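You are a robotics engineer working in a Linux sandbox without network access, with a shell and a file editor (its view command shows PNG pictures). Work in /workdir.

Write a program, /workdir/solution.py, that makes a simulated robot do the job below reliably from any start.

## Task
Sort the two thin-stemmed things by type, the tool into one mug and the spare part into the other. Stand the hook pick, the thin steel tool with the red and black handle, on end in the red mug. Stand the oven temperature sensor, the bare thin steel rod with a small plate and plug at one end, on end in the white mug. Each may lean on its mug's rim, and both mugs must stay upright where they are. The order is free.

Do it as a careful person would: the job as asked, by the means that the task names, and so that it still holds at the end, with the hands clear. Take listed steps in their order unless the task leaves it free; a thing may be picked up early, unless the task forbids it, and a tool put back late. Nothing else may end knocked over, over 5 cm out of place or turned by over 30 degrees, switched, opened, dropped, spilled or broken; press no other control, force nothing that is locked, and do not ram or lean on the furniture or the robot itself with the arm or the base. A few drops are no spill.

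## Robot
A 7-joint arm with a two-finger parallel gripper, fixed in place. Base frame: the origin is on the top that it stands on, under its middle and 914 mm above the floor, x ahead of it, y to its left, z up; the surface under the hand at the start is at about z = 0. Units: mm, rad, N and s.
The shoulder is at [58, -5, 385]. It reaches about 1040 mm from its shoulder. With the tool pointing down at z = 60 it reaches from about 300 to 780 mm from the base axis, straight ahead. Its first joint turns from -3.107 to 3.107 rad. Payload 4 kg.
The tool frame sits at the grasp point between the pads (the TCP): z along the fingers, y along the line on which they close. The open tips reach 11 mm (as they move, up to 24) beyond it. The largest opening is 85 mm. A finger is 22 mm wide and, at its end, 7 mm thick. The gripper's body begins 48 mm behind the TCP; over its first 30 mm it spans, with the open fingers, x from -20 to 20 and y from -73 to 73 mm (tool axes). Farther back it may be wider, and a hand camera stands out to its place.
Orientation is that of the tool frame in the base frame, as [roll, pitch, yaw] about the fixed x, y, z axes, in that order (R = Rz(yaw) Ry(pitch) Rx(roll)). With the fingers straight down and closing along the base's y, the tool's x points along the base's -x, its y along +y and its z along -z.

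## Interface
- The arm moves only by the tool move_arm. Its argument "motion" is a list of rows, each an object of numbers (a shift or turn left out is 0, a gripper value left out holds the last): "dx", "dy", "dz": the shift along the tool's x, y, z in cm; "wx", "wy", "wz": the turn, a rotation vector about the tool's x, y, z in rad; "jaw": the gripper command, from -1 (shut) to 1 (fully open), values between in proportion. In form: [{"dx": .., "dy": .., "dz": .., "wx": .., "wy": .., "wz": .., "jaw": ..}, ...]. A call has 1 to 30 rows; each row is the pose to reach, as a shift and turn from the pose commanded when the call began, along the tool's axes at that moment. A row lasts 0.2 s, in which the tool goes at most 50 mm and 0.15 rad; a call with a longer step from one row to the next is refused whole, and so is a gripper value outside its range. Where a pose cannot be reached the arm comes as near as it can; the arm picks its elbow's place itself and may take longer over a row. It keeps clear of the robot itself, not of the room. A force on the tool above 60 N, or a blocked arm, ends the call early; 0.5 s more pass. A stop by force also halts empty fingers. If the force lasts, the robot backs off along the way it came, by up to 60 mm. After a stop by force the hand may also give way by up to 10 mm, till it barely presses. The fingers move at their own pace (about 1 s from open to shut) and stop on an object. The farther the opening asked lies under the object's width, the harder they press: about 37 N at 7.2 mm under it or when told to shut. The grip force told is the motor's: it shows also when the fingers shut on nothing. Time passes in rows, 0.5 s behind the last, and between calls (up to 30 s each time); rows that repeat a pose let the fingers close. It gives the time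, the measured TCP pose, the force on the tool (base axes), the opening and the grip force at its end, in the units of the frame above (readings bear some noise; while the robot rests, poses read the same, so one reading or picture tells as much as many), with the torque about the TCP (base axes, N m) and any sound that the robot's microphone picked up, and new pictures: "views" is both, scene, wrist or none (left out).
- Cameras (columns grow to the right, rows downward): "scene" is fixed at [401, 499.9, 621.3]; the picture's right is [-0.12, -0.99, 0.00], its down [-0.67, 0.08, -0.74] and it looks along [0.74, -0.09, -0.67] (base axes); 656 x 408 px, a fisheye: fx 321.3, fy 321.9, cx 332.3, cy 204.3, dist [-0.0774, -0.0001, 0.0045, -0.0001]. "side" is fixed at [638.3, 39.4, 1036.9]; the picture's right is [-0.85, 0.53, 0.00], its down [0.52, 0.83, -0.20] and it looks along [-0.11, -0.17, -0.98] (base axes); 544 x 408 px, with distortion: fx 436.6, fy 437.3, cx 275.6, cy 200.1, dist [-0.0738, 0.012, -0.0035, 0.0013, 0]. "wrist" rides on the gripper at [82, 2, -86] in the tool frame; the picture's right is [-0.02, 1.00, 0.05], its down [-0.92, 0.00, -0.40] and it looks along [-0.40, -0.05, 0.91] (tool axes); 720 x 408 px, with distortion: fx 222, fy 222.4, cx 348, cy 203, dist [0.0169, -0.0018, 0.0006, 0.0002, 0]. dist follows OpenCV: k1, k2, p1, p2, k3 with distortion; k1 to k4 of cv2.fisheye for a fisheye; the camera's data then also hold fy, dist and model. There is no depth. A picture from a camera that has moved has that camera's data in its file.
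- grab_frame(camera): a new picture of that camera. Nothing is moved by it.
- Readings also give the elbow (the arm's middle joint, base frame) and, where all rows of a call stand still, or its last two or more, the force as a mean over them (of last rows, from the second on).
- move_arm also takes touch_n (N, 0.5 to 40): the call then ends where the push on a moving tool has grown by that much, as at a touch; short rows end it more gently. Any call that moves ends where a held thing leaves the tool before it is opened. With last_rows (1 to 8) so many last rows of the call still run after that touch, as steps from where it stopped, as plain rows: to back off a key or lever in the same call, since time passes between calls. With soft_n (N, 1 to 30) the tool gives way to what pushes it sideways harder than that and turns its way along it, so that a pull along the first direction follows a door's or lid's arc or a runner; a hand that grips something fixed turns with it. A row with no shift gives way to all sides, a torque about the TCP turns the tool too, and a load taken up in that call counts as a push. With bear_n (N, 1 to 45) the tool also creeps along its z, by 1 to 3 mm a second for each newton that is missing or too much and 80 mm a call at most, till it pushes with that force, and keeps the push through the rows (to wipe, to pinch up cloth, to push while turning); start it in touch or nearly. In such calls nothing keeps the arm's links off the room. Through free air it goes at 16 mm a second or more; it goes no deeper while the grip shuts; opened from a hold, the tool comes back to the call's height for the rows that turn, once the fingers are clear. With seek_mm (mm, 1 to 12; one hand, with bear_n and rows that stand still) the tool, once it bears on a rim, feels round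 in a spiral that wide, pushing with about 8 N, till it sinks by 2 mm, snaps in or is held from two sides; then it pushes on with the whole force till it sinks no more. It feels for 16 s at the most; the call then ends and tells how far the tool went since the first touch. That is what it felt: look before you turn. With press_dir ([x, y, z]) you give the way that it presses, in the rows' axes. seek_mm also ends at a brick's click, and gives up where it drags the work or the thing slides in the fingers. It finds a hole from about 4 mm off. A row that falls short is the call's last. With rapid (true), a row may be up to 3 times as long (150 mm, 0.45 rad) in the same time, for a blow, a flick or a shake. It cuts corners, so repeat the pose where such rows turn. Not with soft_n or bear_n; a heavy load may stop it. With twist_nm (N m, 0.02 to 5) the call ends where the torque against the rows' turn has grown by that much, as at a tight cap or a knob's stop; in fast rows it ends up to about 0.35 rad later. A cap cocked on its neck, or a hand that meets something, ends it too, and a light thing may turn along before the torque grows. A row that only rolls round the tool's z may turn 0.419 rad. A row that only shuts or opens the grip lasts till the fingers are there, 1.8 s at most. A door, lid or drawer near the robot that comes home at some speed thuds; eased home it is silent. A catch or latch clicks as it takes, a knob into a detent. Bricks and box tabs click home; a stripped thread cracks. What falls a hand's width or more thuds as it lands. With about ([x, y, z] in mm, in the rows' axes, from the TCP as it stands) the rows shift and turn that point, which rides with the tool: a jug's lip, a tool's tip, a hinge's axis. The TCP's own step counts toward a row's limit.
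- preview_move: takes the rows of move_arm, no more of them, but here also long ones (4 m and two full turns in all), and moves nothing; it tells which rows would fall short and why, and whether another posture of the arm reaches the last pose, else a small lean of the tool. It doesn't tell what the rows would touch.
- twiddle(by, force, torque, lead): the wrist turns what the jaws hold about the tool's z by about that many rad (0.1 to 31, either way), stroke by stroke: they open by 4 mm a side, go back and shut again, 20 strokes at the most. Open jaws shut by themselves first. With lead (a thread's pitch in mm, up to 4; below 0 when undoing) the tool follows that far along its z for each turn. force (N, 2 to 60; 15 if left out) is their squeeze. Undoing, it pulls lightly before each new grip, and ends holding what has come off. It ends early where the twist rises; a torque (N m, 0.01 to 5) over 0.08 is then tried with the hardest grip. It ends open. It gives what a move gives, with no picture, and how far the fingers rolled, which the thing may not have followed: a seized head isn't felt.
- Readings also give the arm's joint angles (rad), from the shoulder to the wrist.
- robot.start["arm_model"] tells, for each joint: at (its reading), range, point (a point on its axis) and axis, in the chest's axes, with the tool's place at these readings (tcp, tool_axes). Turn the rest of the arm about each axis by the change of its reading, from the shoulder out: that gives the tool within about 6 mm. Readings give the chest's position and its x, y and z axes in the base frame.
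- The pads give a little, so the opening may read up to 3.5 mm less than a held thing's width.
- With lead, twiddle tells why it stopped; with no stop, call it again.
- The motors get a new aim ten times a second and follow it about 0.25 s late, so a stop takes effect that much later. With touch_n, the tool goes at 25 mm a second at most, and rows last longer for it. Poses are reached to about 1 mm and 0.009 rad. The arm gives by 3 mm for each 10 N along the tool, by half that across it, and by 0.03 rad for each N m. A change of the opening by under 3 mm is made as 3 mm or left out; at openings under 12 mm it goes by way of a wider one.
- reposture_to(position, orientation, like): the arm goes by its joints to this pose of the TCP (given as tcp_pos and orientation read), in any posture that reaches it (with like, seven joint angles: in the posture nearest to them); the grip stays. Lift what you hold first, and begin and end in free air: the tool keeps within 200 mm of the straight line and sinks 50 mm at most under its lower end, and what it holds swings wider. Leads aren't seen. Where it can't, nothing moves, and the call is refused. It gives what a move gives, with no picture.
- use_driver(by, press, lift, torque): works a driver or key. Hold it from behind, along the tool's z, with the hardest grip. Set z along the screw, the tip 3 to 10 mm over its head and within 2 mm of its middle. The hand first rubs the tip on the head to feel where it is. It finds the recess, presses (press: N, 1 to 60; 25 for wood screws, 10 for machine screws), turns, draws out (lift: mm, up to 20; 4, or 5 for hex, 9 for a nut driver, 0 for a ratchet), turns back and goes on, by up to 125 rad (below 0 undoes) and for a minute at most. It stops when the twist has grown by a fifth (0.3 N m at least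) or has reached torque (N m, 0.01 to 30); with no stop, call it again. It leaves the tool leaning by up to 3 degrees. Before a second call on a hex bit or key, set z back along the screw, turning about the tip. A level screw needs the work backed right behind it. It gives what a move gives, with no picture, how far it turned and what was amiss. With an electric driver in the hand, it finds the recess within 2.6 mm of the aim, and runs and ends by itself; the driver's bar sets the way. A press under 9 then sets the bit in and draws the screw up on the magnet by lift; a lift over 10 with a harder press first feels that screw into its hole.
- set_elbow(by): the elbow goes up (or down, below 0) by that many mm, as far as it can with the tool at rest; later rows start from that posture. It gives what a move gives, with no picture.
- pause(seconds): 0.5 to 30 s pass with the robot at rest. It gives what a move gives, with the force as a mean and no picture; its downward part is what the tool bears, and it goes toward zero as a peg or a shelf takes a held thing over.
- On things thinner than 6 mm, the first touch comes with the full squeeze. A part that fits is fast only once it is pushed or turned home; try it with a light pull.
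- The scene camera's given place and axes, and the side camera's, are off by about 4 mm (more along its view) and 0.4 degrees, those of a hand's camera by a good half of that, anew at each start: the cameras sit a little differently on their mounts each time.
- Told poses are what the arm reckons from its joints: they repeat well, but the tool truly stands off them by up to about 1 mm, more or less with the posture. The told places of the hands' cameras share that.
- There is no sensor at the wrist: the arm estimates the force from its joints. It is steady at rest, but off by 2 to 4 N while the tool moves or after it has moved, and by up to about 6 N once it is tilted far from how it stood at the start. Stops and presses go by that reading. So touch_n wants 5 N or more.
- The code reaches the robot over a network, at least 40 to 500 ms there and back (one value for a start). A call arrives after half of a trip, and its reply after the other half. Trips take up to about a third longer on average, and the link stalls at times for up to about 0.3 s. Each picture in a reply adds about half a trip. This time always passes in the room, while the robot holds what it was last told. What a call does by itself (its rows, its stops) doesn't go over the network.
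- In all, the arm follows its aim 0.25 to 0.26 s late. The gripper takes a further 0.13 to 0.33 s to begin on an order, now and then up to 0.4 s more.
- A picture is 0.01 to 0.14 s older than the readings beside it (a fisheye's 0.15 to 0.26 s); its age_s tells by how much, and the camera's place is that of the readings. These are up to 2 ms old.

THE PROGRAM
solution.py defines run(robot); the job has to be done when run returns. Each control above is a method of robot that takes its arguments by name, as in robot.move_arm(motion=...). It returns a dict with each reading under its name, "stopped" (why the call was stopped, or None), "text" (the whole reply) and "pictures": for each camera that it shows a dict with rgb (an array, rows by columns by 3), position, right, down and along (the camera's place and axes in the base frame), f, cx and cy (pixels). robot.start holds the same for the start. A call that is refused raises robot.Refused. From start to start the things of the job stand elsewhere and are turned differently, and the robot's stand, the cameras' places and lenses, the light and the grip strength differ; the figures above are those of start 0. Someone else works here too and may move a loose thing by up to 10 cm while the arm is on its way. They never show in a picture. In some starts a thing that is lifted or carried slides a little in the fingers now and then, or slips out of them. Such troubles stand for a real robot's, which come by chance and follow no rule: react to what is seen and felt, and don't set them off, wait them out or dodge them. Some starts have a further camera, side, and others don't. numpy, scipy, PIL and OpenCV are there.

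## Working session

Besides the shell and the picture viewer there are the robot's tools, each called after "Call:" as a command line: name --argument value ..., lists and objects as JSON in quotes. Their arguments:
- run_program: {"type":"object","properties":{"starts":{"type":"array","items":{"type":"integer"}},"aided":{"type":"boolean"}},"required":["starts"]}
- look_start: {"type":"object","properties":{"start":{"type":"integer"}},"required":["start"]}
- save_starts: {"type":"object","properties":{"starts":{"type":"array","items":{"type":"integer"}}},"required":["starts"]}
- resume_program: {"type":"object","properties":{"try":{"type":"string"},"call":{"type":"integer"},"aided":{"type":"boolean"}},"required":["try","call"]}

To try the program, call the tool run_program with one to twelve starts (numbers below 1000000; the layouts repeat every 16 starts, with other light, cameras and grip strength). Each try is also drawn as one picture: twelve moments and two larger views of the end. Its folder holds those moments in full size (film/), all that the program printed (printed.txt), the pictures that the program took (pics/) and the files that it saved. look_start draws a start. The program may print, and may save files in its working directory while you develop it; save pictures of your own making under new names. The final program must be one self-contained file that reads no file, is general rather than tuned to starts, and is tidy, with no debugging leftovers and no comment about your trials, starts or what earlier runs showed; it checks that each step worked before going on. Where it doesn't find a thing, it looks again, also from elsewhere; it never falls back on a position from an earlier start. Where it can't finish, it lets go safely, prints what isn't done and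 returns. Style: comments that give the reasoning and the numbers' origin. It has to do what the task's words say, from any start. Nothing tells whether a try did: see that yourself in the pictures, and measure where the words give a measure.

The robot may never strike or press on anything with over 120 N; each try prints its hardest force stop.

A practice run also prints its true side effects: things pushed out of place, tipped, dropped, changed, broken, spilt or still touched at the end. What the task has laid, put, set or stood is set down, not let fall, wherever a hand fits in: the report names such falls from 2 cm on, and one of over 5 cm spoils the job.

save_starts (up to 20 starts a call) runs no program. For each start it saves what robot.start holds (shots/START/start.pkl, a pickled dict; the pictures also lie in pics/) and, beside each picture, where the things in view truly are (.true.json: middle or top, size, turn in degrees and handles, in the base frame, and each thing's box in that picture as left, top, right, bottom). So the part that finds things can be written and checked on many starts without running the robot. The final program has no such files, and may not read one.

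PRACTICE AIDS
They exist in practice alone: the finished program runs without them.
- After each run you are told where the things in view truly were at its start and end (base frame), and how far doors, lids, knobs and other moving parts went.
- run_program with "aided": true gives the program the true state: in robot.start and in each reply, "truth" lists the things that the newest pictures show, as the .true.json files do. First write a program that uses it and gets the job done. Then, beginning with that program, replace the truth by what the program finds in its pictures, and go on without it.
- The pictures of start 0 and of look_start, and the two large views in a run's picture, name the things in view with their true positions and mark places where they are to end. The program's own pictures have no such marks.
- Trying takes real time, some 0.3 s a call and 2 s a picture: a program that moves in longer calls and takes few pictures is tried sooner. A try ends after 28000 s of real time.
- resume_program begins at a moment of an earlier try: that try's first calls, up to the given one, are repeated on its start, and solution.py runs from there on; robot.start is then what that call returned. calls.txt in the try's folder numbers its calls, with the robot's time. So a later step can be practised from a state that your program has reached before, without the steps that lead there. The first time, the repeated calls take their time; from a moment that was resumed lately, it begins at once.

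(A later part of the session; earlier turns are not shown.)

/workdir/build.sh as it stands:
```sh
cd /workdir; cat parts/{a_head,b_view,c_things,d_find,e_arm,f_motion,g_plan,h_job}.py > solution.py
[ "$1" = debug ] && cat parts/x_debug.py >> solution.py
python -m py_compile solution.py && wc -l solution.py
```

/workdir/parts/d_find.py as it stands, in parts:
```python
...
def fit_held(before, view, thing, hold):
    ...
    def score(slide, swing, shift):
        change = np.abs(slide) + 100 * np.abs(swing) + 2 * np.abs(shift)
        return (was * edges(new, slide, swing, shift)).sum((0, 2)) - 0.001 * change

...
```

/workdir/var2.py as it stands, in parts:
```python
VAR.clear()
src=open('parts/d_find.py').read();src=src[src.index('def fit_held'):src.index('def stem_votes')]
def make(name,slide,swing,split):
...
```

```bash
cd /workdir && cat parts/e_arm.py parts/f_motion.py
```

```text
# ------------------------------------------------------------ arm and room

class Arm:
    """Kinematics of the arm, for many postures at once."""

    # Rough travel of the hand for one radian of each joint.
    LEVER = np.array([800, 800, 500, 600, 350, 400, 180])

    def __init__(self, start):
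        model = start["arm_model"]
        chest, axes = np.array(start["chest position"]), np.array(start["chest axes"])
        self.at = np.array(model["at"])
        self.low, self.high = np.array(model["range"]).T
        self.low[3] += 0.2  # a fully stretched arm cannot correct its aim
        self.points = np.array(model["point"]) @ axes + chest
        self.axes = unit(np.array(model["axis"]) @ axes)
        self.tcp = np.array(model["tcp"]) @ axes + chest
        self.tool = (np.array(model["tool_axes"]) @ axes).T
        tcp, self.tool_at_zero, joints, _ = (a[0] for a in self.forward(np.zeros((1, 7))))
        self.shoulder = np.r_[joints[0, :2], joints[1, 2]]
        self.links = np.diff(np.r_[joints[1::2, 2], tcp[2]])

    def forward(self, q):
        """TCP, tool axes (columns), joint points and joint axes of each posture."""
        turn, shift = np.tile(np.eye(3), (len(q), 1, 1)), np.zeros((len(q), 3))
        points, axes = [], []
        for j in range(7):
            points.append(turn @ self.points[j] + shift)
            axes.append(turn @ self.axes[j])
            turn = turn @ spin(self.axes[j], q[:, j] - self.at[j])
            shift = points[j] - turn @ self.points[j]
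        return turn @ self.tcp + shift, turn @ self.tool, np.stack(points, 1), np.stack(axes, 1)

    def pose(self, posture):
        tcp, tool, _, _ = self.forward(posture[None])
        return tcp[0], tool[0]

    def follow(self, q, tcp, tool):
        """Postures after a short move, and which of them arrive within the joints'
        ranges. Like move_arm, this takes the least joint motion."""
        q = q.copy()
        for _ in range(5):
            at, turn, points, axes = self.forward(q)
            miss = np.c_[(tcp - at) / 300, np.cross(turn, tool, axis=-2).sum(-1) / 2]
            jac = np.concatenate([np.cross(axes, at[:, None] - points) / 300, axes], 2)
            pull = np.linalg.solve(jac.transpose(0, 2, 1) @ jac + 1e-4 * np.eye(6), miss[..., None])
            q += np.clip((jac @ pull)[..., 0], -0.4, 0.4)
        in_range = ((q > self.low + 0.05) & (q < self.high - 0.05)).all(1)
        return q, in_range & (np.abs(miss).max(1) < 2e-3)

    def solve(self, tcp, tool, swings=(-1.2, -0.8, -0.4, 0.0, 0.4)):
        """Postures for the poses, with the index of the pose that each one reaches.

        They are solved as for a ball shoulder and a ball wrist, with the elbow
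        swung to several places and the wrist bent either way, and then
        corrected for the few mm by which the real joints are offset."""
        upper, fore, hand = self.links
        span = tcp - hand * tool[:, :, 2] - self.shoulder
        bend = ((span ** 2).sum(1) - upper ** 2 - fore ** 2) / (2 * upper * fore)
        index, swing, flip = combos(np.flatnonzero(np.abs(bend) < 0.98), swings, (1, -1))
        span, q4 = span[index], np.arccos(bend[index])
        ahead = unit(span)
        right = unit(np.cross(ahead, UP))
        rise = np.arctan2(fore * np.sin(q4), upper + fore * np.cos(q4))[:, None]
        out = np.cos(swing)[:, None] * np.cross(right, ahead) + np.sin(swing)[:, None] * right
        elbow = np.cos(rise) * ahead + np.sin(rise) * out
        q1, q2 = np.arctan2(elbow[:, 1], elbow[:, 0]), np.arccos(np.clip(elbow[:, 2], -1, 1))
        turn = spin(UP, q1) @ spin(Y, q2)
        forearm = np.einsum("nji,nj->ni", turn, span - upper * elbow)
        q3 = -np.arctan2(forearm[:, 1], forearm[:, 0])
        turn = turn @ spin(UP, -q3) @ spin(Y, q4)
        rest = turn.transpose(0, 2, 1) @ tool[index] @ self.tool_at_zero.T
        q5 = -np.arctan2(flip * rest[:, 1, 2], flip * rest[:, 0, 2])
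        q6 = flip * np.arccos(np.clip(rest[:, 2, 2], -1, 1))
        q7 = -np.arctan2(flip * rest[:, 2, 1], -flip * rest[:, 2, 0])
        q, good = self.follow(np.c_[q1, q2, q3, q4, q5, q6, q7], tcp[index], tool[index])
        good &= np.abs(q[:, 0]) < 1.7  # the elbow stays in front of the camera mast
        return q[good], index[good]


def box_distance(points, low, high):
    """Distance to a box, negative inside."""
    beyond = np.maximum(np.subtract(low, points), points - high)
    return np.linalg.norm(np.maximum(beyond, 0), axis=-1) + np.minimum(beyond.max(-1), 0)


def post_distance(points, top, radius):
    """Distance to an upright cylinder whose top has its middle at top."""
    side = np.hypot(points[..., 0] - top[0], points[..., 1] - top[1]) - radius
    above = points[..., 2] - top[2]
    return (np.hypot(np.maximum(side, 0), np.maximum(above, 0))
            + np.minimum(np.maximum(side, above), 0))


def line_distance(points, a, b):
    part = np.clip((points - a) @ (b - a) / ((b - a) @ (b - a)), 0, 1)
    return np.linalg.norm(points - a - part[..., None] * (b - a), axis=-1)


class Room:
    """What the arm has to keep clear of.

    Its own axes run along the counter from the robot, out from the front edge,
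    and up from the top. The fittings' sizes were measured in the cameras'
    pictures; their places follow from the counter's edges as seen in this run."""

    DEPTH = 615
    JUT = 22
    CELL = 6
    CORNER = np.array([160, -DEPTH, 5])  # first cell of the clutter map

    def __init__(self, yaw, distance):
        self.place(yaw, distance, 0.0)
        self.end = 800.0       # where the range begins; this near until it is seen
        self.filled = None     # the cells in which something stands or lies
        self.clutter = None    # distance from each cell to the nearest filled one
        self.mugs = {}         # by colour
        self.things = {}       # Pose of each thing that is not in the hand

    def place(self, yaw, distance, height):
        self.yaw, self.axes = yaw, spin(UP, yaw)
        self.origin = self.axes @ (0, distance, height)

    @property
    def height(self):
        return self.origin[2]

    def raise_by(self, rise):
        """Correct the counter's height, and with it that of all that is on it."""
        self.origin = self.origin + rise * UP
        for mug in self.mugs.values():
            mug.top = np.r_[mug.top[:2], self.height + mug.HEIGHT]
        for pose in self.things.values():
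            pose.foot = pose.foot + rise * UP

    def fill(self, filled):
        self.filled, self.clutter = filled, self.CELL * ndimage.distance_transform_edt(~filled)

    def unmap(self, thing, pose):
        """Take a lying thing out of the clutter map, where it is a low ridge."""
        cells = self.cells()
        under = cells * (1, 1, 0) + (self.height + 7) * UP
        ridge = (thing.distance(under, pose) <= 10) & (cells[..., 2] <= self.height + 50)
        self.fill(self.filled & ~ridge)

    def to_room(self, points):
        return (points - self.origin) @ self.axes

    def to_base(self, points):
        return np.asarray(points, float) @ self.axes.T + self.origin

    def cells(self):
        """The middles of the clutter map's cells."""
        shape = np.int32(((self.end - self.JUT - 8, -8, 260) - self.CORNER) / self.CELL)
        return self.to_base(self.CORNER + self.CELL * np.moveaxis(np.indices(shape), 0, -1))

    def fittings(self, points):
        """Distance to the fixed furniture, the counter's top left aside."""
        local, far = self.to_room(points), 5000
        boxes = [((-far, -far, -far), (far, -self.DEPTH, far)),       # wall
                 ((-far, -far, 450), (far, -300, far)),               # wall cabinets
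                 ((self.end - 10, -far, 395), (far, -215, far)),      # microwave
                 ((self.end, -120, -far), (far, 250, 150)),           # range's open front
                 ((-far, -far, -far), (self.end - 560, -490, 260)),   # gadgets at the wall
                 ((-far, -far, -far), (self.CORNER[0], -300, far))]   # unseen, beside the robot
        # The range's top is propped up at the front, by 1 in 6, and juts over the counter.
        hinged = (local - (self.end - self.JUT, -self.DEPTH, 6)) @ spin(X, 1 / 6)
        range_top = box_distance(hinged, (0, 0, -far), (far, 560, 0))
        return np.min([range_top] + [box_distance(local, *box) for box in boxes], 0)

    def loose(self, points, ignore=()):
        """Distance to whatever stands or lies on the counter."""
        local = self.to_room(points)
        if self.clutter is None:  # not looked at yet: anything may be 250 tall
            return box_distance(local, (0, -self.DEPTH, 0), (2000, 30, 250))
        cell = (local - self.CORNER) / self.CELL
        inside = np.clip(cell, 0, np.array(self.clutter.shape) - 1)
        gap = ndimage.map_coordinates(self.clutter, np.moveaxis(inside, -1, 0), order=1)
        gap = np.hypot(gap, self.CELL * np.linalg.norm(cell - inside, axis=-1)) - self.CELL / 2
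        for colour, mug in self.mugs.items():
            if colour not in ignore:
                gap = np.minimum(gap, mug.distance(points))
        for thing, pose in self.things.items():
            if thing not in ignore:
                gap = np.minimum(gap, thing.distance(points, pose))
        return gap


# -------------------------------------------------------------------- motion

class Hand:
    """Moves the arm through the room, and knows what is in its fingers."""

    ROOMY = 14   # clearance asked for on the way; the room is known to about 8
    DOUBT = 13   # how far from the depth that pictures give a touch may come
    EMPTY = 1.5  # the fingers hold nothing under this opening, half of the thinner stem

    def __init__(self, robot):
        self.robot = robot
        self.arm = Arm(robot.start)
        self.reading = robot.start
        self.tcp, self.tool = tool_pose(robot.start)  # as last commanded
        self.lens = View(robot.start)
        self.eye = (self.lens.eye - self.tcp) @ self.tool
        self.eye_axes = self.lens.axes @ self.tool
        self.room = None
        self.load = None  # (Thing, Pose in the tool frame)
        self.random = np.random.default_rng(0)

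    @property
    def posture(self):
        return np.array(self.reading["joint angles"], float)

    def balls(self, opening):
        """Balls (x, y, z, radius in the tool frame) that cover the hand; the
        first twelve are the fingers' pads."""
        gap, tip = opening / 2, tip_reach(opening)
        pads = [(x, side * (gap + 4), tip - back, 6)
                for x in (-6, 6) for side in (-1, 1) for back in (4, 15, 27)]
        pairs = [(0, gap + 10, tip - 45, 18), (0, 0.45 * gap + 32, -52, 24),  # linkage
                 (58, 28, -152, 29)]                                          # arm's own camera
        body = [(0, 0, -72, 34), (-30, 0, -102, 31), (55, 0, -120, 16),
                (*(self.eye - 13 * self.eye_axes[2]), 24)]
        wrist = [(0, 0, z, 45) for z in (-110, -150, -190, -230)]
        return np.array(pads + pairs + [(x, -y, z, r) for x, y, z, r in pairs] + body + wrist)

    def clearance(self, q, opening=None, load=None, ignore=(), touching=False):
        """The least gap round the robot in each posture. With touching, the pads
        and the load may be on the counter."""
        tcp, tool, joints, axes = self.arm.forward(q)
        balls = self.balls(self.reading["width"] if opening is None else opening)
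        low_balls = 12
        if load:
            thing, hold = load
            along = np.linspace(8, thing.length, 16)
            balls = np.vstack([np.c_[hold.at(along), np.maximum(thing.radius(along), 6)], balls])
            low_balls += len(along)
        points = tcp[:, None] + balls[:, :3] @ tool.transpose(0, 2, 1)
        over_counter = points[..., 2] - self.room.height
        if touching:
            over_counter[:, :low_balls] = np.inf
        gap = np.min([over_counter, self.room.fittings(points), self.room.loose(points, ignore),
                      post_distance(points, self.arm.shoulder + 250 * UP, 110),   # own column
                      box_distance(points, (-110, -150, 0), (135, 215, 110))], 0)  # and stand
        shoulder, elbow, wrist = joints[:, 1], joints[:, 3], joints[:, 5]
        links = ([(shoulder + t * (elbow - shoulder), 60) for t in (0.4, 0.6, 0.8)]
                 + [(elbow + t * (wrist - elbow), 52) for t in (0.2, 0.36, 0.52, 0.68, 0.84)]
                 + [(elbow + side * 26 * axes[:, 3], 55) for side in (-1, 1)]
                 + [(wrist + side * 22 * axes[:, 5], 44) for side in (-1, 1)]
                 + [(wrist + 45 * tool[:, :, 2], 54)])
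        points = np.stack([point for point, _ in links], 1)
        link_gap = np.min([self.room.fittings(points), self.room.loose(points, ignore),
                           points[..., 2] - self.room.height,
                           post_distance(points, (-52, 167, 2000), 45)], 0)       # camera mast
        return np.minimum((gap - balls[:, 3]).min(1), (link_gap - [r for _, r in links]).min(1))

    def exposure(self, q):
        """How far, each way, the load is beyond where it could fall without harm:
        low over the middle of the counter, and not over the wrong mug."""
        if not self.load:
            return np.zeros((len(q), 0))
        (thing, hold), room = self.load, self.room
        tcp, tool, _, _ = self.arm.forward(q)
        middle = room.to_room(tcp + tool @ hold.at(70))
        wrong, = (room.to_room(mug.top) for colour, mug in room.mugs.items() if colour != thing.mug)
        return np.c_[(330, -470) - middle[:, :2], middle - (room.end - 120, -130, 220),
                     80 - np.linalg.norm((middle - wrong)[:, :2], axis=1)]

    def travel(self, a, b):
        """Roughly how far the hand goes between postures."""
        return np.linalg.norm((a - b) * Arm.LEVER, axis=-1)

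    def route(self, goal, leeway):
        """Postures between which the joints can run straight to the goal, or None."""
        ends = np.array([self.posture, goal])
        at_ends = self.clearance(ends, load=self.load) - 1
        allowed = np.maximum(self.exposure(ends).max(0) + 25, 0) + leeway

        def passable(q):
            # The way may be as tight as an end is, but only near that end.
            needed = (at_ends + 0.04 * self.travel(q[:, None], ends)).min(1)
            roomy = self.clearance(q, load=self.load) >= np.minimum(needed, self.ROOMY)
            return roomy & (self.exposure(q) < allowed).all(1)

        def advance(a, b):
            """The last passable posture on the way from a to b."""
            way = np.linspace(a, b, int(self.travel(a, b) / 10) + 2)
            good = passable(way)
            return b if good.all() else way[max(good.argmin() - 2, 0)]

        def clear(a, b):
            return advance(a, b) is b

        path = list(ends) if clear(*ends) else self._grow_trees(ends, passable, advance)
        if path is None:
            return None
        for _ in range(3):  # cut the corners, then drop the stops that are not needed
            for _ in range(25 * (len(path) > 2)):
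                i, j = sorted(self.random.choice(len(path) - 1, 2, replace=False))
                a, b = (path[k] + self.random.random() * (path[k + 1] - path[k]) for k in (i, j))
                if clear(a, b):
                    path[i + 1:j + 1] = [a, b]
            for i in range(len(path) - 2, 0, -1):
                if clear(path[i - 1], path[i + 1]):
                    del path[i]
        return path

    def _grow_trees(self, ends, passable, advance):
        """Grow a tree from each end towards random postures, those on the least
        detour first, until the two meet (RRT-Connect)."""
        part, spread = self.random.random((2, 5000, 1))
        between = ends[0] + part * (ends[1] - ends[0])
        targets = between + self.random.normal(0, 350 * spread / Arm.LEVER)
        # Free space is a low slab, so the hand is turned widely but shifted little.
        tcp = self.arm.forward(between)[0] + self.random.normal(50 * UP, 100 * spread * (1, 1, 0.6))
        targets, good = self.arm.follow(targets, tcp, self.arm.forward(targets)[1])
        targets = targets[good & passable(targets)]
        targets = targets[np.argsort(self.travel(targets[:, None], ends).sum(1))]
        trees = [[[end]] for end in ends]  # each a list of paths from its end

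        def grow(tree, target):
            path = tree[self.travel(np.array([path[-1] for path in tree]), target).argmin()]
            reached = advance(path[-1], target)
            if self.travel(reached, path[-1]) > 15:
                tree.append(path + [reached])
            return path + [reached]

        for turn, target in enumerate(targets):
            own = grow(trees[turn % 2], target)
            other = grow(trees[1 - turn % 2], own[-1])
            if np.allclose(own[-1], other[-1]):
                path = own + other[-2::-1]
                return path[::-1] if turn % 2 else path
        return None

    def _arrived(self, reading, tcp, tool):
        """Keep the reading; rows count from the aim, unless the arm fell short."""
        self.reading = reading
        at, turned = tool_pose(reading)
        reached = (not reading["stopped"] and np.linalg.norm(at - tcp) < 4
                   and np.abs(turned - tool).max() < 0.03)
        self.tcp, self.tool = (tcp, tool) if reached else (at, turned)
        if self.load and reading["width"] < self.EMPTY:
            (thing, hold), self.load = self.load, None
            lost = Pose(at + turned @ hold.foot, turned @ hold.axis)
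            x, y, _ = lost.at(thing.length / 2)
            self.room.things[thing] = thing.lying(x, y, lost.yaw, self.room.height)
            raise Astray(f"the {thing.name} slipped out of the fingers")
        return reached

    def go(self, postures, costs):
        """Go to the cheapest posture that a clear route leads to; gives its index.
        Each time that no route is found, a load may swing wider on the next."""
        costs = np.array(costs, float)
        for leeway in (0, 30, 70, 150) if len(costs) else ():
            best = costs.argmin()
            path = self.route(postures[best], leeway)
            if path:
                for a, b in zip(path, path[1:]):
                    # In short legs reposture_to has no cause to choose a way of its own.
                    for q in np.linspace(a, b, int(self.travel(a, b) / 350) + 2)[1:]:
                        self._take_posture(q)
                return best
            costs[self.travel(postures, postures[best]) < 400] += 3000
        raise Setback("there is no clear way for the arm")

    def _take_posture(self, q):
        tcp, tool = self.arm.pose(q)
        try:
            reading = self.robot.reposture_to(
                position=tcp.tolist(), like=q.tolist(),
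                orientation=Rotation.from_matrix(tool).as_euler("xyz").tolist())
        except self.robot.Refused as refusal:
            raise Setback(f"a move was refused: {refusal}")
        if not self._arrived(reading, tcp, tool):
            # The robot may stop for a slip as late as in the move after it.
            slip = not self.load and "held thing" in str(reading["stopped"])
            raise (Astray if slip else Setback)(f"a move ended early: {reading['stopped']}")

    def glide(self, tcp, tool=None, step=25.0, **options):
        """Go straight to a pose nearby, step mm in a row. Tells if it arrived."""
        tool = self.tool if tool is None else tool
        shift = (tcp - self.tcp) @ self.tool
        turn = Rotation.from_matrix(self.tool.T @ tool).as_rotvec()
        count = int(min(max(np.linalg.norm(shift) / step, np.linalg.norm(turn) / 0.08), 29)) + 1
        rows = [dict(zip(("dx", "dy", "dz", "wx", "wy", "wz"), row.tolist()))
                for row in np.linspace(0, np.r_[shift / 10, turn], count + 1)[1:]]
        return self._arrived(self.robot.move_arm(motion=rows, **options), tcp, tool)

    def lower(self, tcp, tool, down):
        """Go down until something is felt; tells how far beyond tcp that was.

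        6 N lies just over the error of the force reading. At 1 mm a row, the
        arm's lag adds only about 4 N to that."""
        self.glide(tcp - self.DOUBT * down, tool, step=5, touch_n=9)
        for _ in range(2):  # the force's error may feign a touch, so an early one is tried again
            if (self.tcp - tcp) @ down < -3:
                self.glide(tcp + (self.DOUBT + 1) * down, tool, step=1, touch_n=6)
        return (self.tcp - tcp) @ down

    def jaws(self, opening):
        """Drive the fingers to an opening; their command spans 0 to 85."""
        row = {"jaw": float(np.clip(opening / 42.5 - 1, -1, 1))}
        self._arrived(self.robot.move_arm(motion=[row, row]), self.tcp, self.tool)

    def look(self):
        """A picture at rest; the still row lets the arm settle and gives its pose."""
        self._arrived(self.robot.move_arm(motion=[{"dx": 0.0}], views="wrist"), self.tcp, self.tool)
        return View(self.reading)

    def in_picture(self, local):
        """Which points (tool frame) show in the picture above the fingers."""
        pixels = self.lens.project(self.lens.tcp + local @ self.lens.tool.T)
        tips = self.lens.project(self.lens.tcp + self.lens.tool @ (11, 0, 11))
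        return ((pixels > 12) & (pixels < (self.lens.size[0] - 12, tips[1]))).all(-1)

    def in_sight(self, tcp, tool, points):
        """The share of the points that each pose shows with nothing in front of them."""
        local = (points - tcp[:, None]) @ tool
        shown = self.in_picture(local)
        if self.load:  # it covers a strip down the picture's middle
            shown &= np.abs(unit(local - self.eye)[..., 1]) > 0.14
        if self.room.mugs:
            eye = (tcp + tool @ self.eye)[:, None]
            rays = points + np.multiply.outer(np.linspace(0.15, 0.85, 11), eye - points)
            shown &= (self.room.loose(rays, self.room.things) > 0).all(0)
        return shown.mean(-1)

    def look_from(self, eye, points, leeway=40, then=None):
        """Look at the points from near eye, in a posture that is close at hand
        and, where one is given, close to the posture that comes then."""
        count, askance = (1500, 0.35) if self.load else (500, 0.15)
        stray = self.random.normal(0, leeway, (count, 3))
        straight = unit(points.mean(0) - eye - stray)
        along = unit(straight + self.random.normal(0, askance, (count, 3)))
        right = unit(np.cross(heading(self.random.uniform(0, 2 * np.pi, count)), along))
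        tool = np.stack([right, np.cross(along, right), along], 2) @ self.eye_axes
        tcp = eye + stray - tool @ self.eye
        cost = (3000 * (1 - self.in_sight(tcp, tool, points))
                + 150 * np.linalg.norm(stray, axis=1) / leeway)
        q, index = self.arm.solve(tcp, tool)
        good = self.clearance(q, load=self.load) > self.ROOMY + 6
        if not good.any() and leeway < 100:
            return self.look_from(eye, points, 2 * leeway, then)
        q = q[good]
        cost = (cost[index[good]] + self.travel(q, self.posture)
                + 10 * np.maximum(self.exposure(q), 0).sum(1))
        self.go(q, cost if then is None else cost + 2 * self.travel(q, then))
        return self.look()
```

```bash
cd /workdir && cat parts/g_plan.py parts/h_job.py
```

```text
# ------------------------------------------------------------------ planning

HOLD_AT = 125            # from the foot; the pads then end 20 above a mug's rim
HOVER = 40               # no higher, or the wrist meets the wall cabinets
SLOPE = np.radians(68)   # a thing this steep spans from a mug's middle to its rim
AGAPE = 40               # opening on the way, which lets the camera see between the fingers
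LET_GO = 22              # opening that frees a stem
BACK_OFF = 45
FINGER, PAD = 22, 7      # a finger's width, and its thickness at the end


def thing_axes(axis, roll=0.0):
    """Columns: towards the foot, across the stem (level but for the roll), down."""
    across = unit(np.cross(UP, axis))
    return np.stack([-axis, across, np.cross(-axis, across)], -1) @ spin(X, roll)


def tool_for(pose, hold, roll=0.0):
    """The TCP and tool axes that bring a thing, held as hold tells, to a pose."""
    across = -np.sign(hold.axis[0]) * Y
    tool = thing_axes(pose.axis, roll) @ np.stack([-hold.axis, across, np.cross(across, hold.axis)])
    return pose.foot - tool @ hold.foot, tool


def tight(clearance):
    """The cost of a narrow gap. Costs are reckoned in mm of the hand's travel."""
    return 40 * np.maximum(30 - clearance, 0)


@dataclass
class Grip:
    """A way to take a lying thing.

    Pitch leans the hand away from its camera, so that it need not lie flat once
    the thing is upright. Roll leans it sideways, which buys reach but lifts one
    finger off the counter."""
    thing: Thing
    along: float
    pitch: float
    roll: float = 0.0
    facing: int = 1  # 1 with the camera over the heavy end, -1 with it over the tip

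    ROLLS = np.radians(np.arange(-28, 29, 4))

    @property
    def width(self):
        return 2 * float(self.thing.radius(self.along))

    @property
    def opening(self):
        return self.width + 19

    @property
    def bite(self):
        """How far the pads reach past the thing's axis with one on the counter."""
        height = np.interp(self.along, (0, self.thing.length), self.thing.rests)
        lost = (self.width / 2 + 2 + PAD) * abs(np.sin(self.roll))
        return (height - lost) / np.cos(self.roll)

    @property
    def hold(self):
        """The thing's pose in the tool frame. A pitched pad stands on its corner."""
        ahead, _, down = spin(Y, self.pitch)
        over_tips = self.bite - FINGER / 2 * abs(np.sin(self.pitch))
        between_pads = tip_reach(self.width) * UP - over_tips * down
        return Pose(between_pads + self.along * self.facing * ahead, -self.facing * ahead)

    def down(self, pose):
        return thing_axes(pose.axis, self.roll)[..., 2]


class Press(Grip):
    """No grip, but the shut fingers' lower edge set on top of the heavy end."""
    ROLLS = np.radians(np.arange(-50, 51, 10))
    opening, bite = 0, np.inf

    @property
    def hold(self):
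        edge = (self.along, np.sign(self.roll) * PAD, tip_reach(0))
        return Pose(edge + self.thing.rests[0] * spin(X, self.roll)[2], -X)

    def down(self, pose):
        return -UP


def shows_head(hand, grip, above=0):
    """Tells if the camera sees some of the heavy end with the hand so far above the grip."""
    _, _, down = spin(Y, grip.pitch)
    return hand.in_picture(grip.hold.at(0.8 * grip.thing.head[0]) + above * down)


def reach_lying(hand, grip, pose, hold=None):
    """Hovering postures from which the grip can be lowered onto lying poses,
    with the index of the pose and a cost for each."""
    pose = Pose(np.atleast_2d(pose.foot), np.atleast_2d(pose.axis))
    tcp, tool = tool_for(pose, hold or grip.hold, grip.roll)
    q, index = hand.arm.solve(tcp, tool)
    low = hand.clearance(q, grip.opening, ignore=[grip.thing], touching=True)
    q, good = hand.arm.follow(q, (tcp - HOVER * grip.down(pose))[index], tool[index])
    high = hand.clearance(q, AGAPE, ignore=[grip.thing], touching=True)
    good &= (low > 6) & (high > 10)
    return q[good], index[good], tight(np.minimum(low, high))[good]


def standing_pose(mug, lean):
    """Heavy end in the mug's middle and just off its floor, the stem a few mm
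    short of the rim at the heading lean."""
    out = heading(lean)
    return Pose(mug.top - 8 * out + (mug.FLOOR + 3 - mug.HEIGHT) * UP,
                np.cos(SLOPE) * out + np.sin(SLOPE) * UP)


def way_out(lean):
    """From a standing pose to one 18 above the rim. It slants a little with the
    stem, which keeps the fingers from under anything that hangs over the mug."""
    return 12 * heading(lean) + (Mug.HEIGHT - Mug.FLOOR + 15) * UP


def reach_mug(hand, thing, hold):
    """Postures over the mug from which the thing can be lowered and left, with
    its (lean, roll about its stem) and a cost for each."""
    lean, roll = combos(np.radians(np.arange(0, 360, 15)), np.radians(np.arange(-120, 121, 30)))
    tcp, tool = tool_for(standing_pose(hand.room.mugs[thing.mug], lean), hold, roll)
    q, index = hand.arm.solve(tcp + way_out(lean), tool)
    gap = hand.clearance(q, 6, (thing, hold), [thing, thing.mug])
    q, index, gap = (a[gap > 10] for a in (q, index, gap))
    tcp, tool, lean, roll = (a[index] for a in (tcp, tool, lean, roll))
    low, good = hand.arm.follow(q, tcp, tool)
    for part in (0.25, 0.5, 0.75, 1):
        gap = np.minimum(gap, hand.clearance(q + part * (low - q), 6, (thing, hold),
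                                             [thing, thing.mug], touching=True))
    away, leaves = hand.arm.follow(low, tcp - BACK_OFF * tool[:, :, 2], tool)
    for part in (0, 0.5, 1):
        gap = np.minimum(gap, hand.clearance(low + part * (away - low), LET_GO, ignore=[thing]))
    good &= leaves & (gap > 8)
    return q[good], np.c_[lean, roll][good], (tight(gap) + 200 * np.abs(roll))[good]


def standing_grips(hand, thing):
    """For each pitch that lets the camera watch the heavy end and the hand reach
    the mug, a function that gives the cost from a posture on to the mug."""
    found = {}
    for pitch in np.radians([0, 8, 15, 22, 30, 38]):
        grip = Grip(thing, HOLD_AT, pitch)
        if shows_head(hand, grip):
            over, _, cost = reach_mug(hand, thing, grip.hold)
            if len(over):
                cost = cost + 1000 * abs(pitch - np.radians(22))
                found[pitch] = lambda q, over=over, cost=cost: (
                    hand.travel(q[:, None], over) + cost).min(1)
    return found


def ways_to_take(hand, level, least_bite):
    """(cost, grip, hovering posture) of each way to take a lying thing with that
    grip, rolled as may be."""
    ways = []
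    for roll in level.ROLLS:
        grip = replace(level, roll=roll)
        if grip.bite > least_bite:
            q, _, cost = reach_lying(hand, grip, hand.room.things[grip.thing])
            cost += 0.3 * hand.travel(q, hand.posture) + 8000 / min(grip.bite, 6) + 1000 * abs(roll)
            ways += zip(cost, itertools.repeat(grip), q)
    return ways


def plan_standing_grip(hand, thing, to_mug):
    """Ways to take the thing straight to its mug, for which the whole stem has to
    be between the pads."""
    return [(cost + onward(q[None])[0], grip, q) for pitch, onward in to_mug.items()
            for cost, grip, q in ways_to_take(hand, Grip(thing, HOLD_AT, pitch), 3.3)]


def plan_shifting_grip(hand, thing, free, sighted=True):
    """Ways to take the thing to a better spot, for which a slighter bite will do.
    Grips that the camera cannot check from close by are the last choice."""
    found, pitches = [], np.radians([-30, -15, 0, 15, 30])
    for along, pitch, facing in itertools.product(thing.handholds, pitches, (1, -1)):
        level = Grip(thing, along, pitch, facing=facing)
        if shows_head(hand, level, HOVER) == sighted and (ways := ways_to_take(hand, level, 1.0)):
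            _, best, q = min(ways, key=lambda way: way[0])
            onward = plan_lay_down(hand, best, best.hold, free, q)[2].min(initial=50000)
            found += [(cost + onward + 1000 * abs(pitch), grip, q) for cost, grip, q in ways]
    return plan_shifting_grip(hand, thing, free, False) if sighted and not found else found


def free_spots(hand, thing, to_mug):
    """Spots (x, y, yaw) of free counter for the thing, and their costs. The cheap ones
    are those from which a grip leads straight to the mug, or else those near them."""
    room, count, along = hand.room, 8000, np.linspace(0, thing.length, 12)
    middles = room.to_base(hand.random.uniform((300, -520, 0), (room.end, -120, 0), (count, 3)))
    spots = np.c_[middles[:, :2], hand.random.uniform(0, 2 * np.pi, count)]
    points = thing.lying(*spots.T, room.height).at(along).transpose(1, 0, 2)
    space = (np.min([room.loose(points, [thing]), room.fittings(points),
                     -room.to_room(points)[..., 1] - 60], 0) - thing.radius(along)).min(1)
    spots, space = spots[space > 12][:1200], space[space > 12][:1200]
    poses, onward = thing.lying(*spots.T, room.height), np.full(len(spots), 20000.0)
    for pitch, way_to_mug in to_mug.items():
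        q, index, narrow = reach_lying(hand, Grip(thing, HOLD_AT, pitch), poses)
        # The thing will lie a few mm off, so the next grip needs room and reach to spare.
        spare = np.minimum(q - hand.arm.low, hand.arm.high - q).min(1)
        cost = way_to_mug(q) + 3 * narrow + 10000 * np.maximum(0.3 - spare, 0)
        np.minimum.at(onward, index, cost)
    apart = sum(cdist(end, end) for end in poses.at([0, thing.length]))
    onward = np.minimum(onward, (4000 + 20 * apart + onward).min(1, initial=np.inf))
    return spots, onward + 30 * np.maximum(60 - space, 0) + 100 * np.maximum(25 - space, 0)


def plan_lay_down(hand, grip, hold, free, start):
    """Spots, hovering postures and costs for laying the thing on the free spots."""
    spots, onward = free
    q, index, cost = reach_lying(hand, grip, grip.thing.lying(*spots.T, hand.room.height), hold)
    return spots[index], q, cost + onward[index] + hand.travel(q, start)


# ------------------------------------------------------------------- the job

# The survey's eyes in the room's axes, and the stretch of counter that each one
# looks at. Places along the counter that are below 0 count back from its end.
SURVEY = [((400, -140, 470), (200, 650)), ((450, 140, 470), (300, 950)),
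          ((-170, 120, 460), (400, -1)), ((-200, -200, 430), (450, -1))]


class Job:
    """Every attempt starts from what is seen and felt, so one can follow any setback."""

    def __init__(self, robot):
        self.hand = Hand(robot)
        self.room = None
        self.surveyed = False
        self.leads = {}    # for each thing, the survey's poses until they are followed up
        self.taken = None  # the Grip, the View and the hold as the fingers last shut
        self.to_do = [SENSOR, PICK]

    def find_room(self):
        """Find the counter's front edge, drawing the hand back if it does not show."""
        hand, views = self.hand, [self.hand.lens]
        while not (edge := find_front_edge(views, 0)):
            if len(views) > 2:
                raise Setback("the counter's edge was not found")
            hand.glide(hand.tcp - 80 * unit(hand.tcp * (1, 1, 0)) + 15 * UP)
            views.append(hand.look())
        self.room = hand.room = Room(*edge)

    def overlook(self, eye, stretch):
        """A view of a stretch of the counter, given as in SURVEY."""
        room = self.room
        along, first, last = (u + room.end * (u < 0) for u in (eye[0], *stretch))
        top = np.c_[tuple(combos(np.linspace(first, last, 5), np.linspace(-560, 0, 5), 0))]
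        return self.hand.look_from(room.to_base((along, *eye[1:])), room.to_base(top))

    def survey(self):
        """Measure the counter and the mugs, and find the things and what else is there."""
        room, views = self.room, []
        for eye, stretch in SURVEY:
            views.append(self.overlook(eye, stretch))
            room.end = find_counter_end(views, room) or room.end
        mugs = find_mugs(views, room)
        if not mugs:
            raise Setback("the two mugs were not found")
        # Until the fingers have felt the top, the rims tell its height. They seem
        # 4 lower than they are, since their rounded edges are what shows.
        rims = np.mean([mug.top[2] for mug in mugs.values()]) + 4
        room.mugs = mugs
        room.raise_by(0 if self.taken else rims - Mug.HEIGHT - room.height)
        if edge := find_front_edge(views, room.height):
            room.place(*edge, room.height)
        room.end = find_counter_end(views, room) or room.end
        room.fill(map_clutter(views, room))
        self.surveyed = True
        for thing in self.to_do:
            self.leads[thing] = find_leads(views, thing, room)
            if thing not in room.things or room.things[thing].lies:
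                room.things[thing] = self.leads[thing][0]  # to keep the fingers off it

    def follow_up(self, thing, lead):
        """Tells if the thing lies near that pose, and notes where. Two views have
        to agree, since a likeness on something taller shifts with the eye."""
        room, margin = self.room, 40 * heading(np.arange(4) * np.pi / 2)
        for _ in range(3):
            around = np.vstack(lead.at(np.linspace(0, thing.length, 5))[:, None] + margin)
            view = self.hand.look_from(lead.at(80) + room.axes @ (-40, 70, 250), around, 30)
            score, pose = fit_lying(view, thing, room, lead)
            middle = pose.at(np.linspace(20, 125, 8))
            off_mugs = min(post_distance(middle, mug.top, 30).min() for mug in room.mugs.values())
            if score < 0.35 or off_mugs < 0:  # half of what a fair match scores
                return False
            if pose.apart(lead) < 20:
                room.things[thing] = pose
                return True
            lead = pose
        return False

    def locate(self, thing):
        """Tells if the thing lies where it was last, or else where a survey shows it."""
        if thing not in self.leads:
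            if self.follow_up(thing, self.room.things[thing]):
                return True
            self.survey()
        for lead in self.leads.pop(thing):
            if self.follow_up(thing, lead):
                self.room.unmap(thing, lead)
                self.room.unmap(thing, self.room.things[thing])
                return True
        return False

    def take(self, thing, ways):
        """Pick the thing up in the best of the ways."""
        hand, room, pose = self.hand, self.room, self.room.things[thing]
        costs, grips, postures = zip(*ways)
        hand.jaws(AGAPE)
        grip = grips[hand.go(np.array(postures), costs)]

        # Someone may have moved it meanwhile, and from here its place is measured best.
        # The hand's shadow dulls the match, so less is asked of it.
        if shows_head(hand, grip, HOVER):
            score, seen = fit_lying(hand.look(), thing, room, pose)
            if score < 0.2 or seen.apart(pose) > 15:
                raise Astray(f"the {thing.name} is not where it was")
            pose = room.things[thing] = seen
        (tcp, tool), down = tool_for(pose, grip.hold, grip.roll), grip.down(pose)
        hand.jaws(grip.opening)
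        depth = hand.lower(tcp, tool, down)
        if abs(depth) < hand.DOUBT:
            if grip.roll:  # the lower finger rises as it closes, so it is set down again
                hand.jaws(grip.width + 5)
                hand.glide(hand.tcp + 9 * down, step=1, touch_n=6)
            hand.jaws(0)
        view = hand.look()
        # The touch tells the top's height better than the pictures did. After one good
        # grip a touch can only lower it, since a finger may come down on something.
        room.raise_by(min((view.tcp - tcp)[2], 0 if self.taken else hand.DOUBT))
        if not hand.EMPTY < hand.reading["width"] < grip.width + 4:
            hand.jaws(grip.opening)
            hand.glide(tcp - HOVER * down)
            raise Astray(f"the fingers missed the {thing.name}")

        pose = room.things.pop(thing)
        centred = view.tool * (1, 0, 1)  # the pads have pushed it to the middle between them
        hold = Pose((pose.foot - view.tcp) @ centred, unit(pose.axis @ centred))
        hand.load, self.taken = (thing, hold), (grip, view, hold)
        # An end may lie under the range's raised top, and is drawn out first.
        under = room.to_room(pose.at([0, thing.length]))[:, 0].max() + 10 - (room.end - room.JUT)
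        if under > 0:
            hand.glide(hand.tcp + room.axes @ (-under, 0, 4), step=5, touch_n=9)
        hand.glide(hand.tcp - HOVER * down, step=10)

    def lay_down(self, free=None):
        """Lay the load where it can be taken better."""
        hand, (thing, hold), grip = self.hand, self.hand.load, self.taken[0]
        free = free or free_spots(hand, thing, standing_grips(hand, thing))
        spots, postures, costs = plan_lay_down(hand, grip, hold, free, hand.posture)
        pose = thing.lying(*spots[hand.go(postures, costs)], self.room.height)
        (tcp, tool), down = tool_for(pose, hold, grip.roll), grip.down(pose)
        hand.lower(tcp, tool, down)
        hand.load, self.room.things[thing] = None, pose
        hand.jaws(grip.opening)
        hand.glide(tcp - HOVER * down)

    def draw_out(self, thing):
        """Slide a thing that lies too close to the range for a grip away from it."""
        hand, room, pose = self.hand, self.room, self.room.things[thing]
        ways = ways_to_take(hand, Press(thing, along=10, pitch=0.0), 0)
        if not ways or room.to_room(pose.foot)[0] < room.end - 120:
            raise Setback(f"the fingers cannot get at the {thing.name}")
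        costs, presses, postures = zip(*ways)
        hand.jaws(0)
        press = presses[hand.go(np.array(postures), costs)]
        if hand.lower(*tool_for(pose, press.hold, press.roll), -UP) > -hand.DOUBT:
            hand.glide(hand.tcp - 40 * heading(room.yaw), step=4, touch_n=20)
        hand.glide(hand.tcp + HOVER * UP)

    def see_mug(self, colour, offset, then=None):
        """Look at a mug from that offset to its rim, and note where it stands."""
        mug = self.room.mugs[colour]
        other, = (m for m in self.room.mugs.values() if m is not mug)
        for _ in range(3):
            rim = mug.top + 50 * heading(np.arange(12) * np.pi / 6)
            view = self.hand.look_from(mug.top + offset, rim, then=then)
            tops = [top for top in find_rims([view], mug.top, (111, 111))
                    if np.linalg.norm(top - other.top) > 60]
            if tops and np.linalg.norm(tops[0] - mug.top) < 15:
                mug.top = tops[0]
                return view
            if tops:  # it seems moved, which the next look has to bear out
                mug.top, mug.handle = tops[0], None
        raise Setback(f"the {colour} mug is not where it was")

    def see_hold(self, view):
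        """Note how the load sits in the fingers now."""
        grip, before, hold = self.taken
        score, hold = fit_held(before, view, grip.thing, hold)
        if score < 0.25:  # unrelated edges may correlate as much
            raise Setback(f"the {grip.thing.name} has turned in the fingers")
        self.hand.load = grip.thing, hold
        return hold

    def stand(self):
        """Set the load down on its mug's floor and leave it there."""
        hand, (thing, hold) = self.hand, self.hand.load
        postures, _, costs = reach_mug(hand, thing, hold)
        if not len(costs):
            raise Setback(f"the {thing.name} is held wrongly for its mug")
        # The mug is looked at on the way there, from higher up than the hand will be.
        then = postures[np.argmin(costs + hand.travel(postures, hand.posture))]
        tcp, tool = hand.arm.pose(then)
        aside = (tcp + tool @ hand.eye - self.room.mugs[thing.mug].top) * (0.6, 0.6, 0)
        hold = self.see_hold(self.see_mug(thing.mug, aside + 180 * UP, then))
        for _ in range(4):
            postures, ways, costs = reach_mug(hand, thing, hold)
            lean, roll = ways[hand.go(postures, costs + hand.travel(postures, hand.posture))]
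            pose = standing_pose(self.room.mugs[thing.mug], lean)
            tcp, tool = tool_for(pose, hold, roll)
            hold = self.see_hold(hand.look())
            slid = tcp + tool @ hold.at(35) - pose.at(35)
            if np.linalg.norm(slid) < 6:  # within the plan's clearance
                break
        else:
            raise Setback(f"the {thing.name} keeps sliding in the fingers")
        over = tcp - slid + way_out(lean)
        hand.glide(over, tool)
        if hand.lower(tcp - slid, tool, -UP) < -25:  # on the rim it would stop 50 or more short
            hand.glide(over, tool, step=10)
            raise Setback(f"the {thing.name} did not get down to the mug's floor")
        hand.load, self.room.things[thing] = None, pose
        hand.jaws(LET_GO)
        hand.glide(hand.tcp - BACK_OFF * tool[:, 2], step=8)

    def stands(self, thing):
        """Tells if two views show the thing's stem leaning out of its mug at one place."""
        votes = []
        for side in np.radians([55, 125, -10, 190, 90, 20]):  # the roomy front side first
            view = self.see_mug(thing.mug, 110 * heading(self.room.yaw + side) + 280 * UP)
            mug = self.room.mugs[thing.mug]
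            votes.append(stem_votes(view, thing, mug.top))
            if len(votes) > 1:
                agreed = ndimage.gaussian_filter1d(np.sort(votes, 0)[-2], 1.5, mode="wrap")
                if agreed.max() > 0.42:  # a clear stem scores about 1, stray edges a third of that
                    self.room.things[thing] = standing_pose(mug, np.radians(agreed.argmax()))
                    return True
        return False

    def attempt(self, thing):
        """Take the thing one step on. Tells if it then stands in its mug."""
        if self.hand.load:
            self.lay_down()
        if not self.surveyed:
            self.survey()
        if not self.locate(thing):
            if self.stands(thing):
                return True
            raise Setback(f"the {thing.name} was not found")
        to_mug = standing_grips(self.hand, thing)
        if not to_mug:
            raise Setback(f"there is no room for the hand at the {thing.mug} mug")
        if ways := plan_standing_grip(self.hand, thing, to_mug):
            self.take(thing, ways)
            self.stand()
            return self.stands(thing)
        free = free_spots(self.hand, thing, to_mug)
        if ways := plan_shifting_grip(self.hand, thing, free):
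            self.take(thing, ways)
            self.lay_down(free)
        else:
            self.draw_out(thing)
        return False

    def work(self):
        """Go on until both things stand, or until more attempts seem hopeless."""
        self.find_room()
        patience = 40  # a smooth job uses 3
        while self.to_do and patience > 0:
            thing, patience = self.to_do[0], patience - 1
            other = PICK if thing is SENSOR else SENSOR
            try:
                if self.attempt(thing):
                    self.to_do.remove(thing)
                    # The first thing has to have outlasted the work on the second.
                    if not self.to_do and not self.stands(other):
                        self.to_do.append(other)
            except Astray as setback:
                print(f"Looking again: {setback}.")
            except Setback as setback:
                print(f"Starting over: {setback}.")
                self.surveyed, patience = False, patience - 3
                self.to_do.reverse()  # the other thing may be what is in the way

    def let_go(self):
        """Set what could not be laid down on whatever is under the hand."""
        hand, above = self.hand, self.hand.tcp
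        hand.load = None
        hand.glide(np.r_[above[:2], self.room.height], step=5, touch_n=7)
        hand.jaws(AGAPE)
        hand.glide(above)

    def leave(self):
        """End with empty fingers, high up in front of the counter."""
        for put_down in (self.lay_down, self.let_go):
            if self.hand.load:
                with contextlib.suppress(Setback):
                    put_down()
        if self.room:
            self.overlook(*SURVEY[1])


def run(robot):
    job = Job(robot)
    for step in (job.work, job.leave):
        try:
            step()
        except (Setback, robot.Refused) as reason:
            print(f"Stopped: {reason}.")
    for thing in job.to_do:
        print(f"Not done: the {thing.name} is not seen standing in the {thing.mug} mug.")
```

```bash
cd /workdir && cat ed.py && python - <<'E'
import re
p='parts/d_find.py'; s=open(p).read()
old="""        change = np.abs(slide) + 100 * np.abs(swing) + 2 * np.abs(shift)
"""
new="""        # The least change wins a near tie; a stem swings more readily than it slides.
        change = 5 * np.abs(slide) + 100 * np.abs(swing) + 2 * np.abs(shift)
"""
assert s.count(old)==1
open(p,'w').write(s.replace(old,new))
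p='parts/h_job.py'; s=open(p).read()
old="if score < 0.25:  # unrelated edges may correlate as much"
new="if score < 0.2:  # unrelated edges may correlate as much"
assert s.count(old)==1
open(p,'w').write(s.replace(old,new))
E
bash build.sh; grep -n -i -E "truth|debug|open\(|imwrite|pickle|trial|start [0-9]|earlier run" solution.py; awk 'length>100' solution.py | wc -l; python -m pyflakes solution.py 2>&1 | head
```

```text
def sub(path, old, new):
    path=f'parts/{path}.py';s=open(path).read(); assert s.count(old)==1,(path,old,s.count(old)); open(path,'w').write(s.replace(old,new))
def between(path, a, b, new):
    path=f'parts/{path}.py';s=open(path).read(); i=s.index(a); j=s.index(b,i) if b else len(s); open(path,'w').write(s[:i]+new+s[j:])
1553 solution.py
0
python3.13: No module named pyflakes
```

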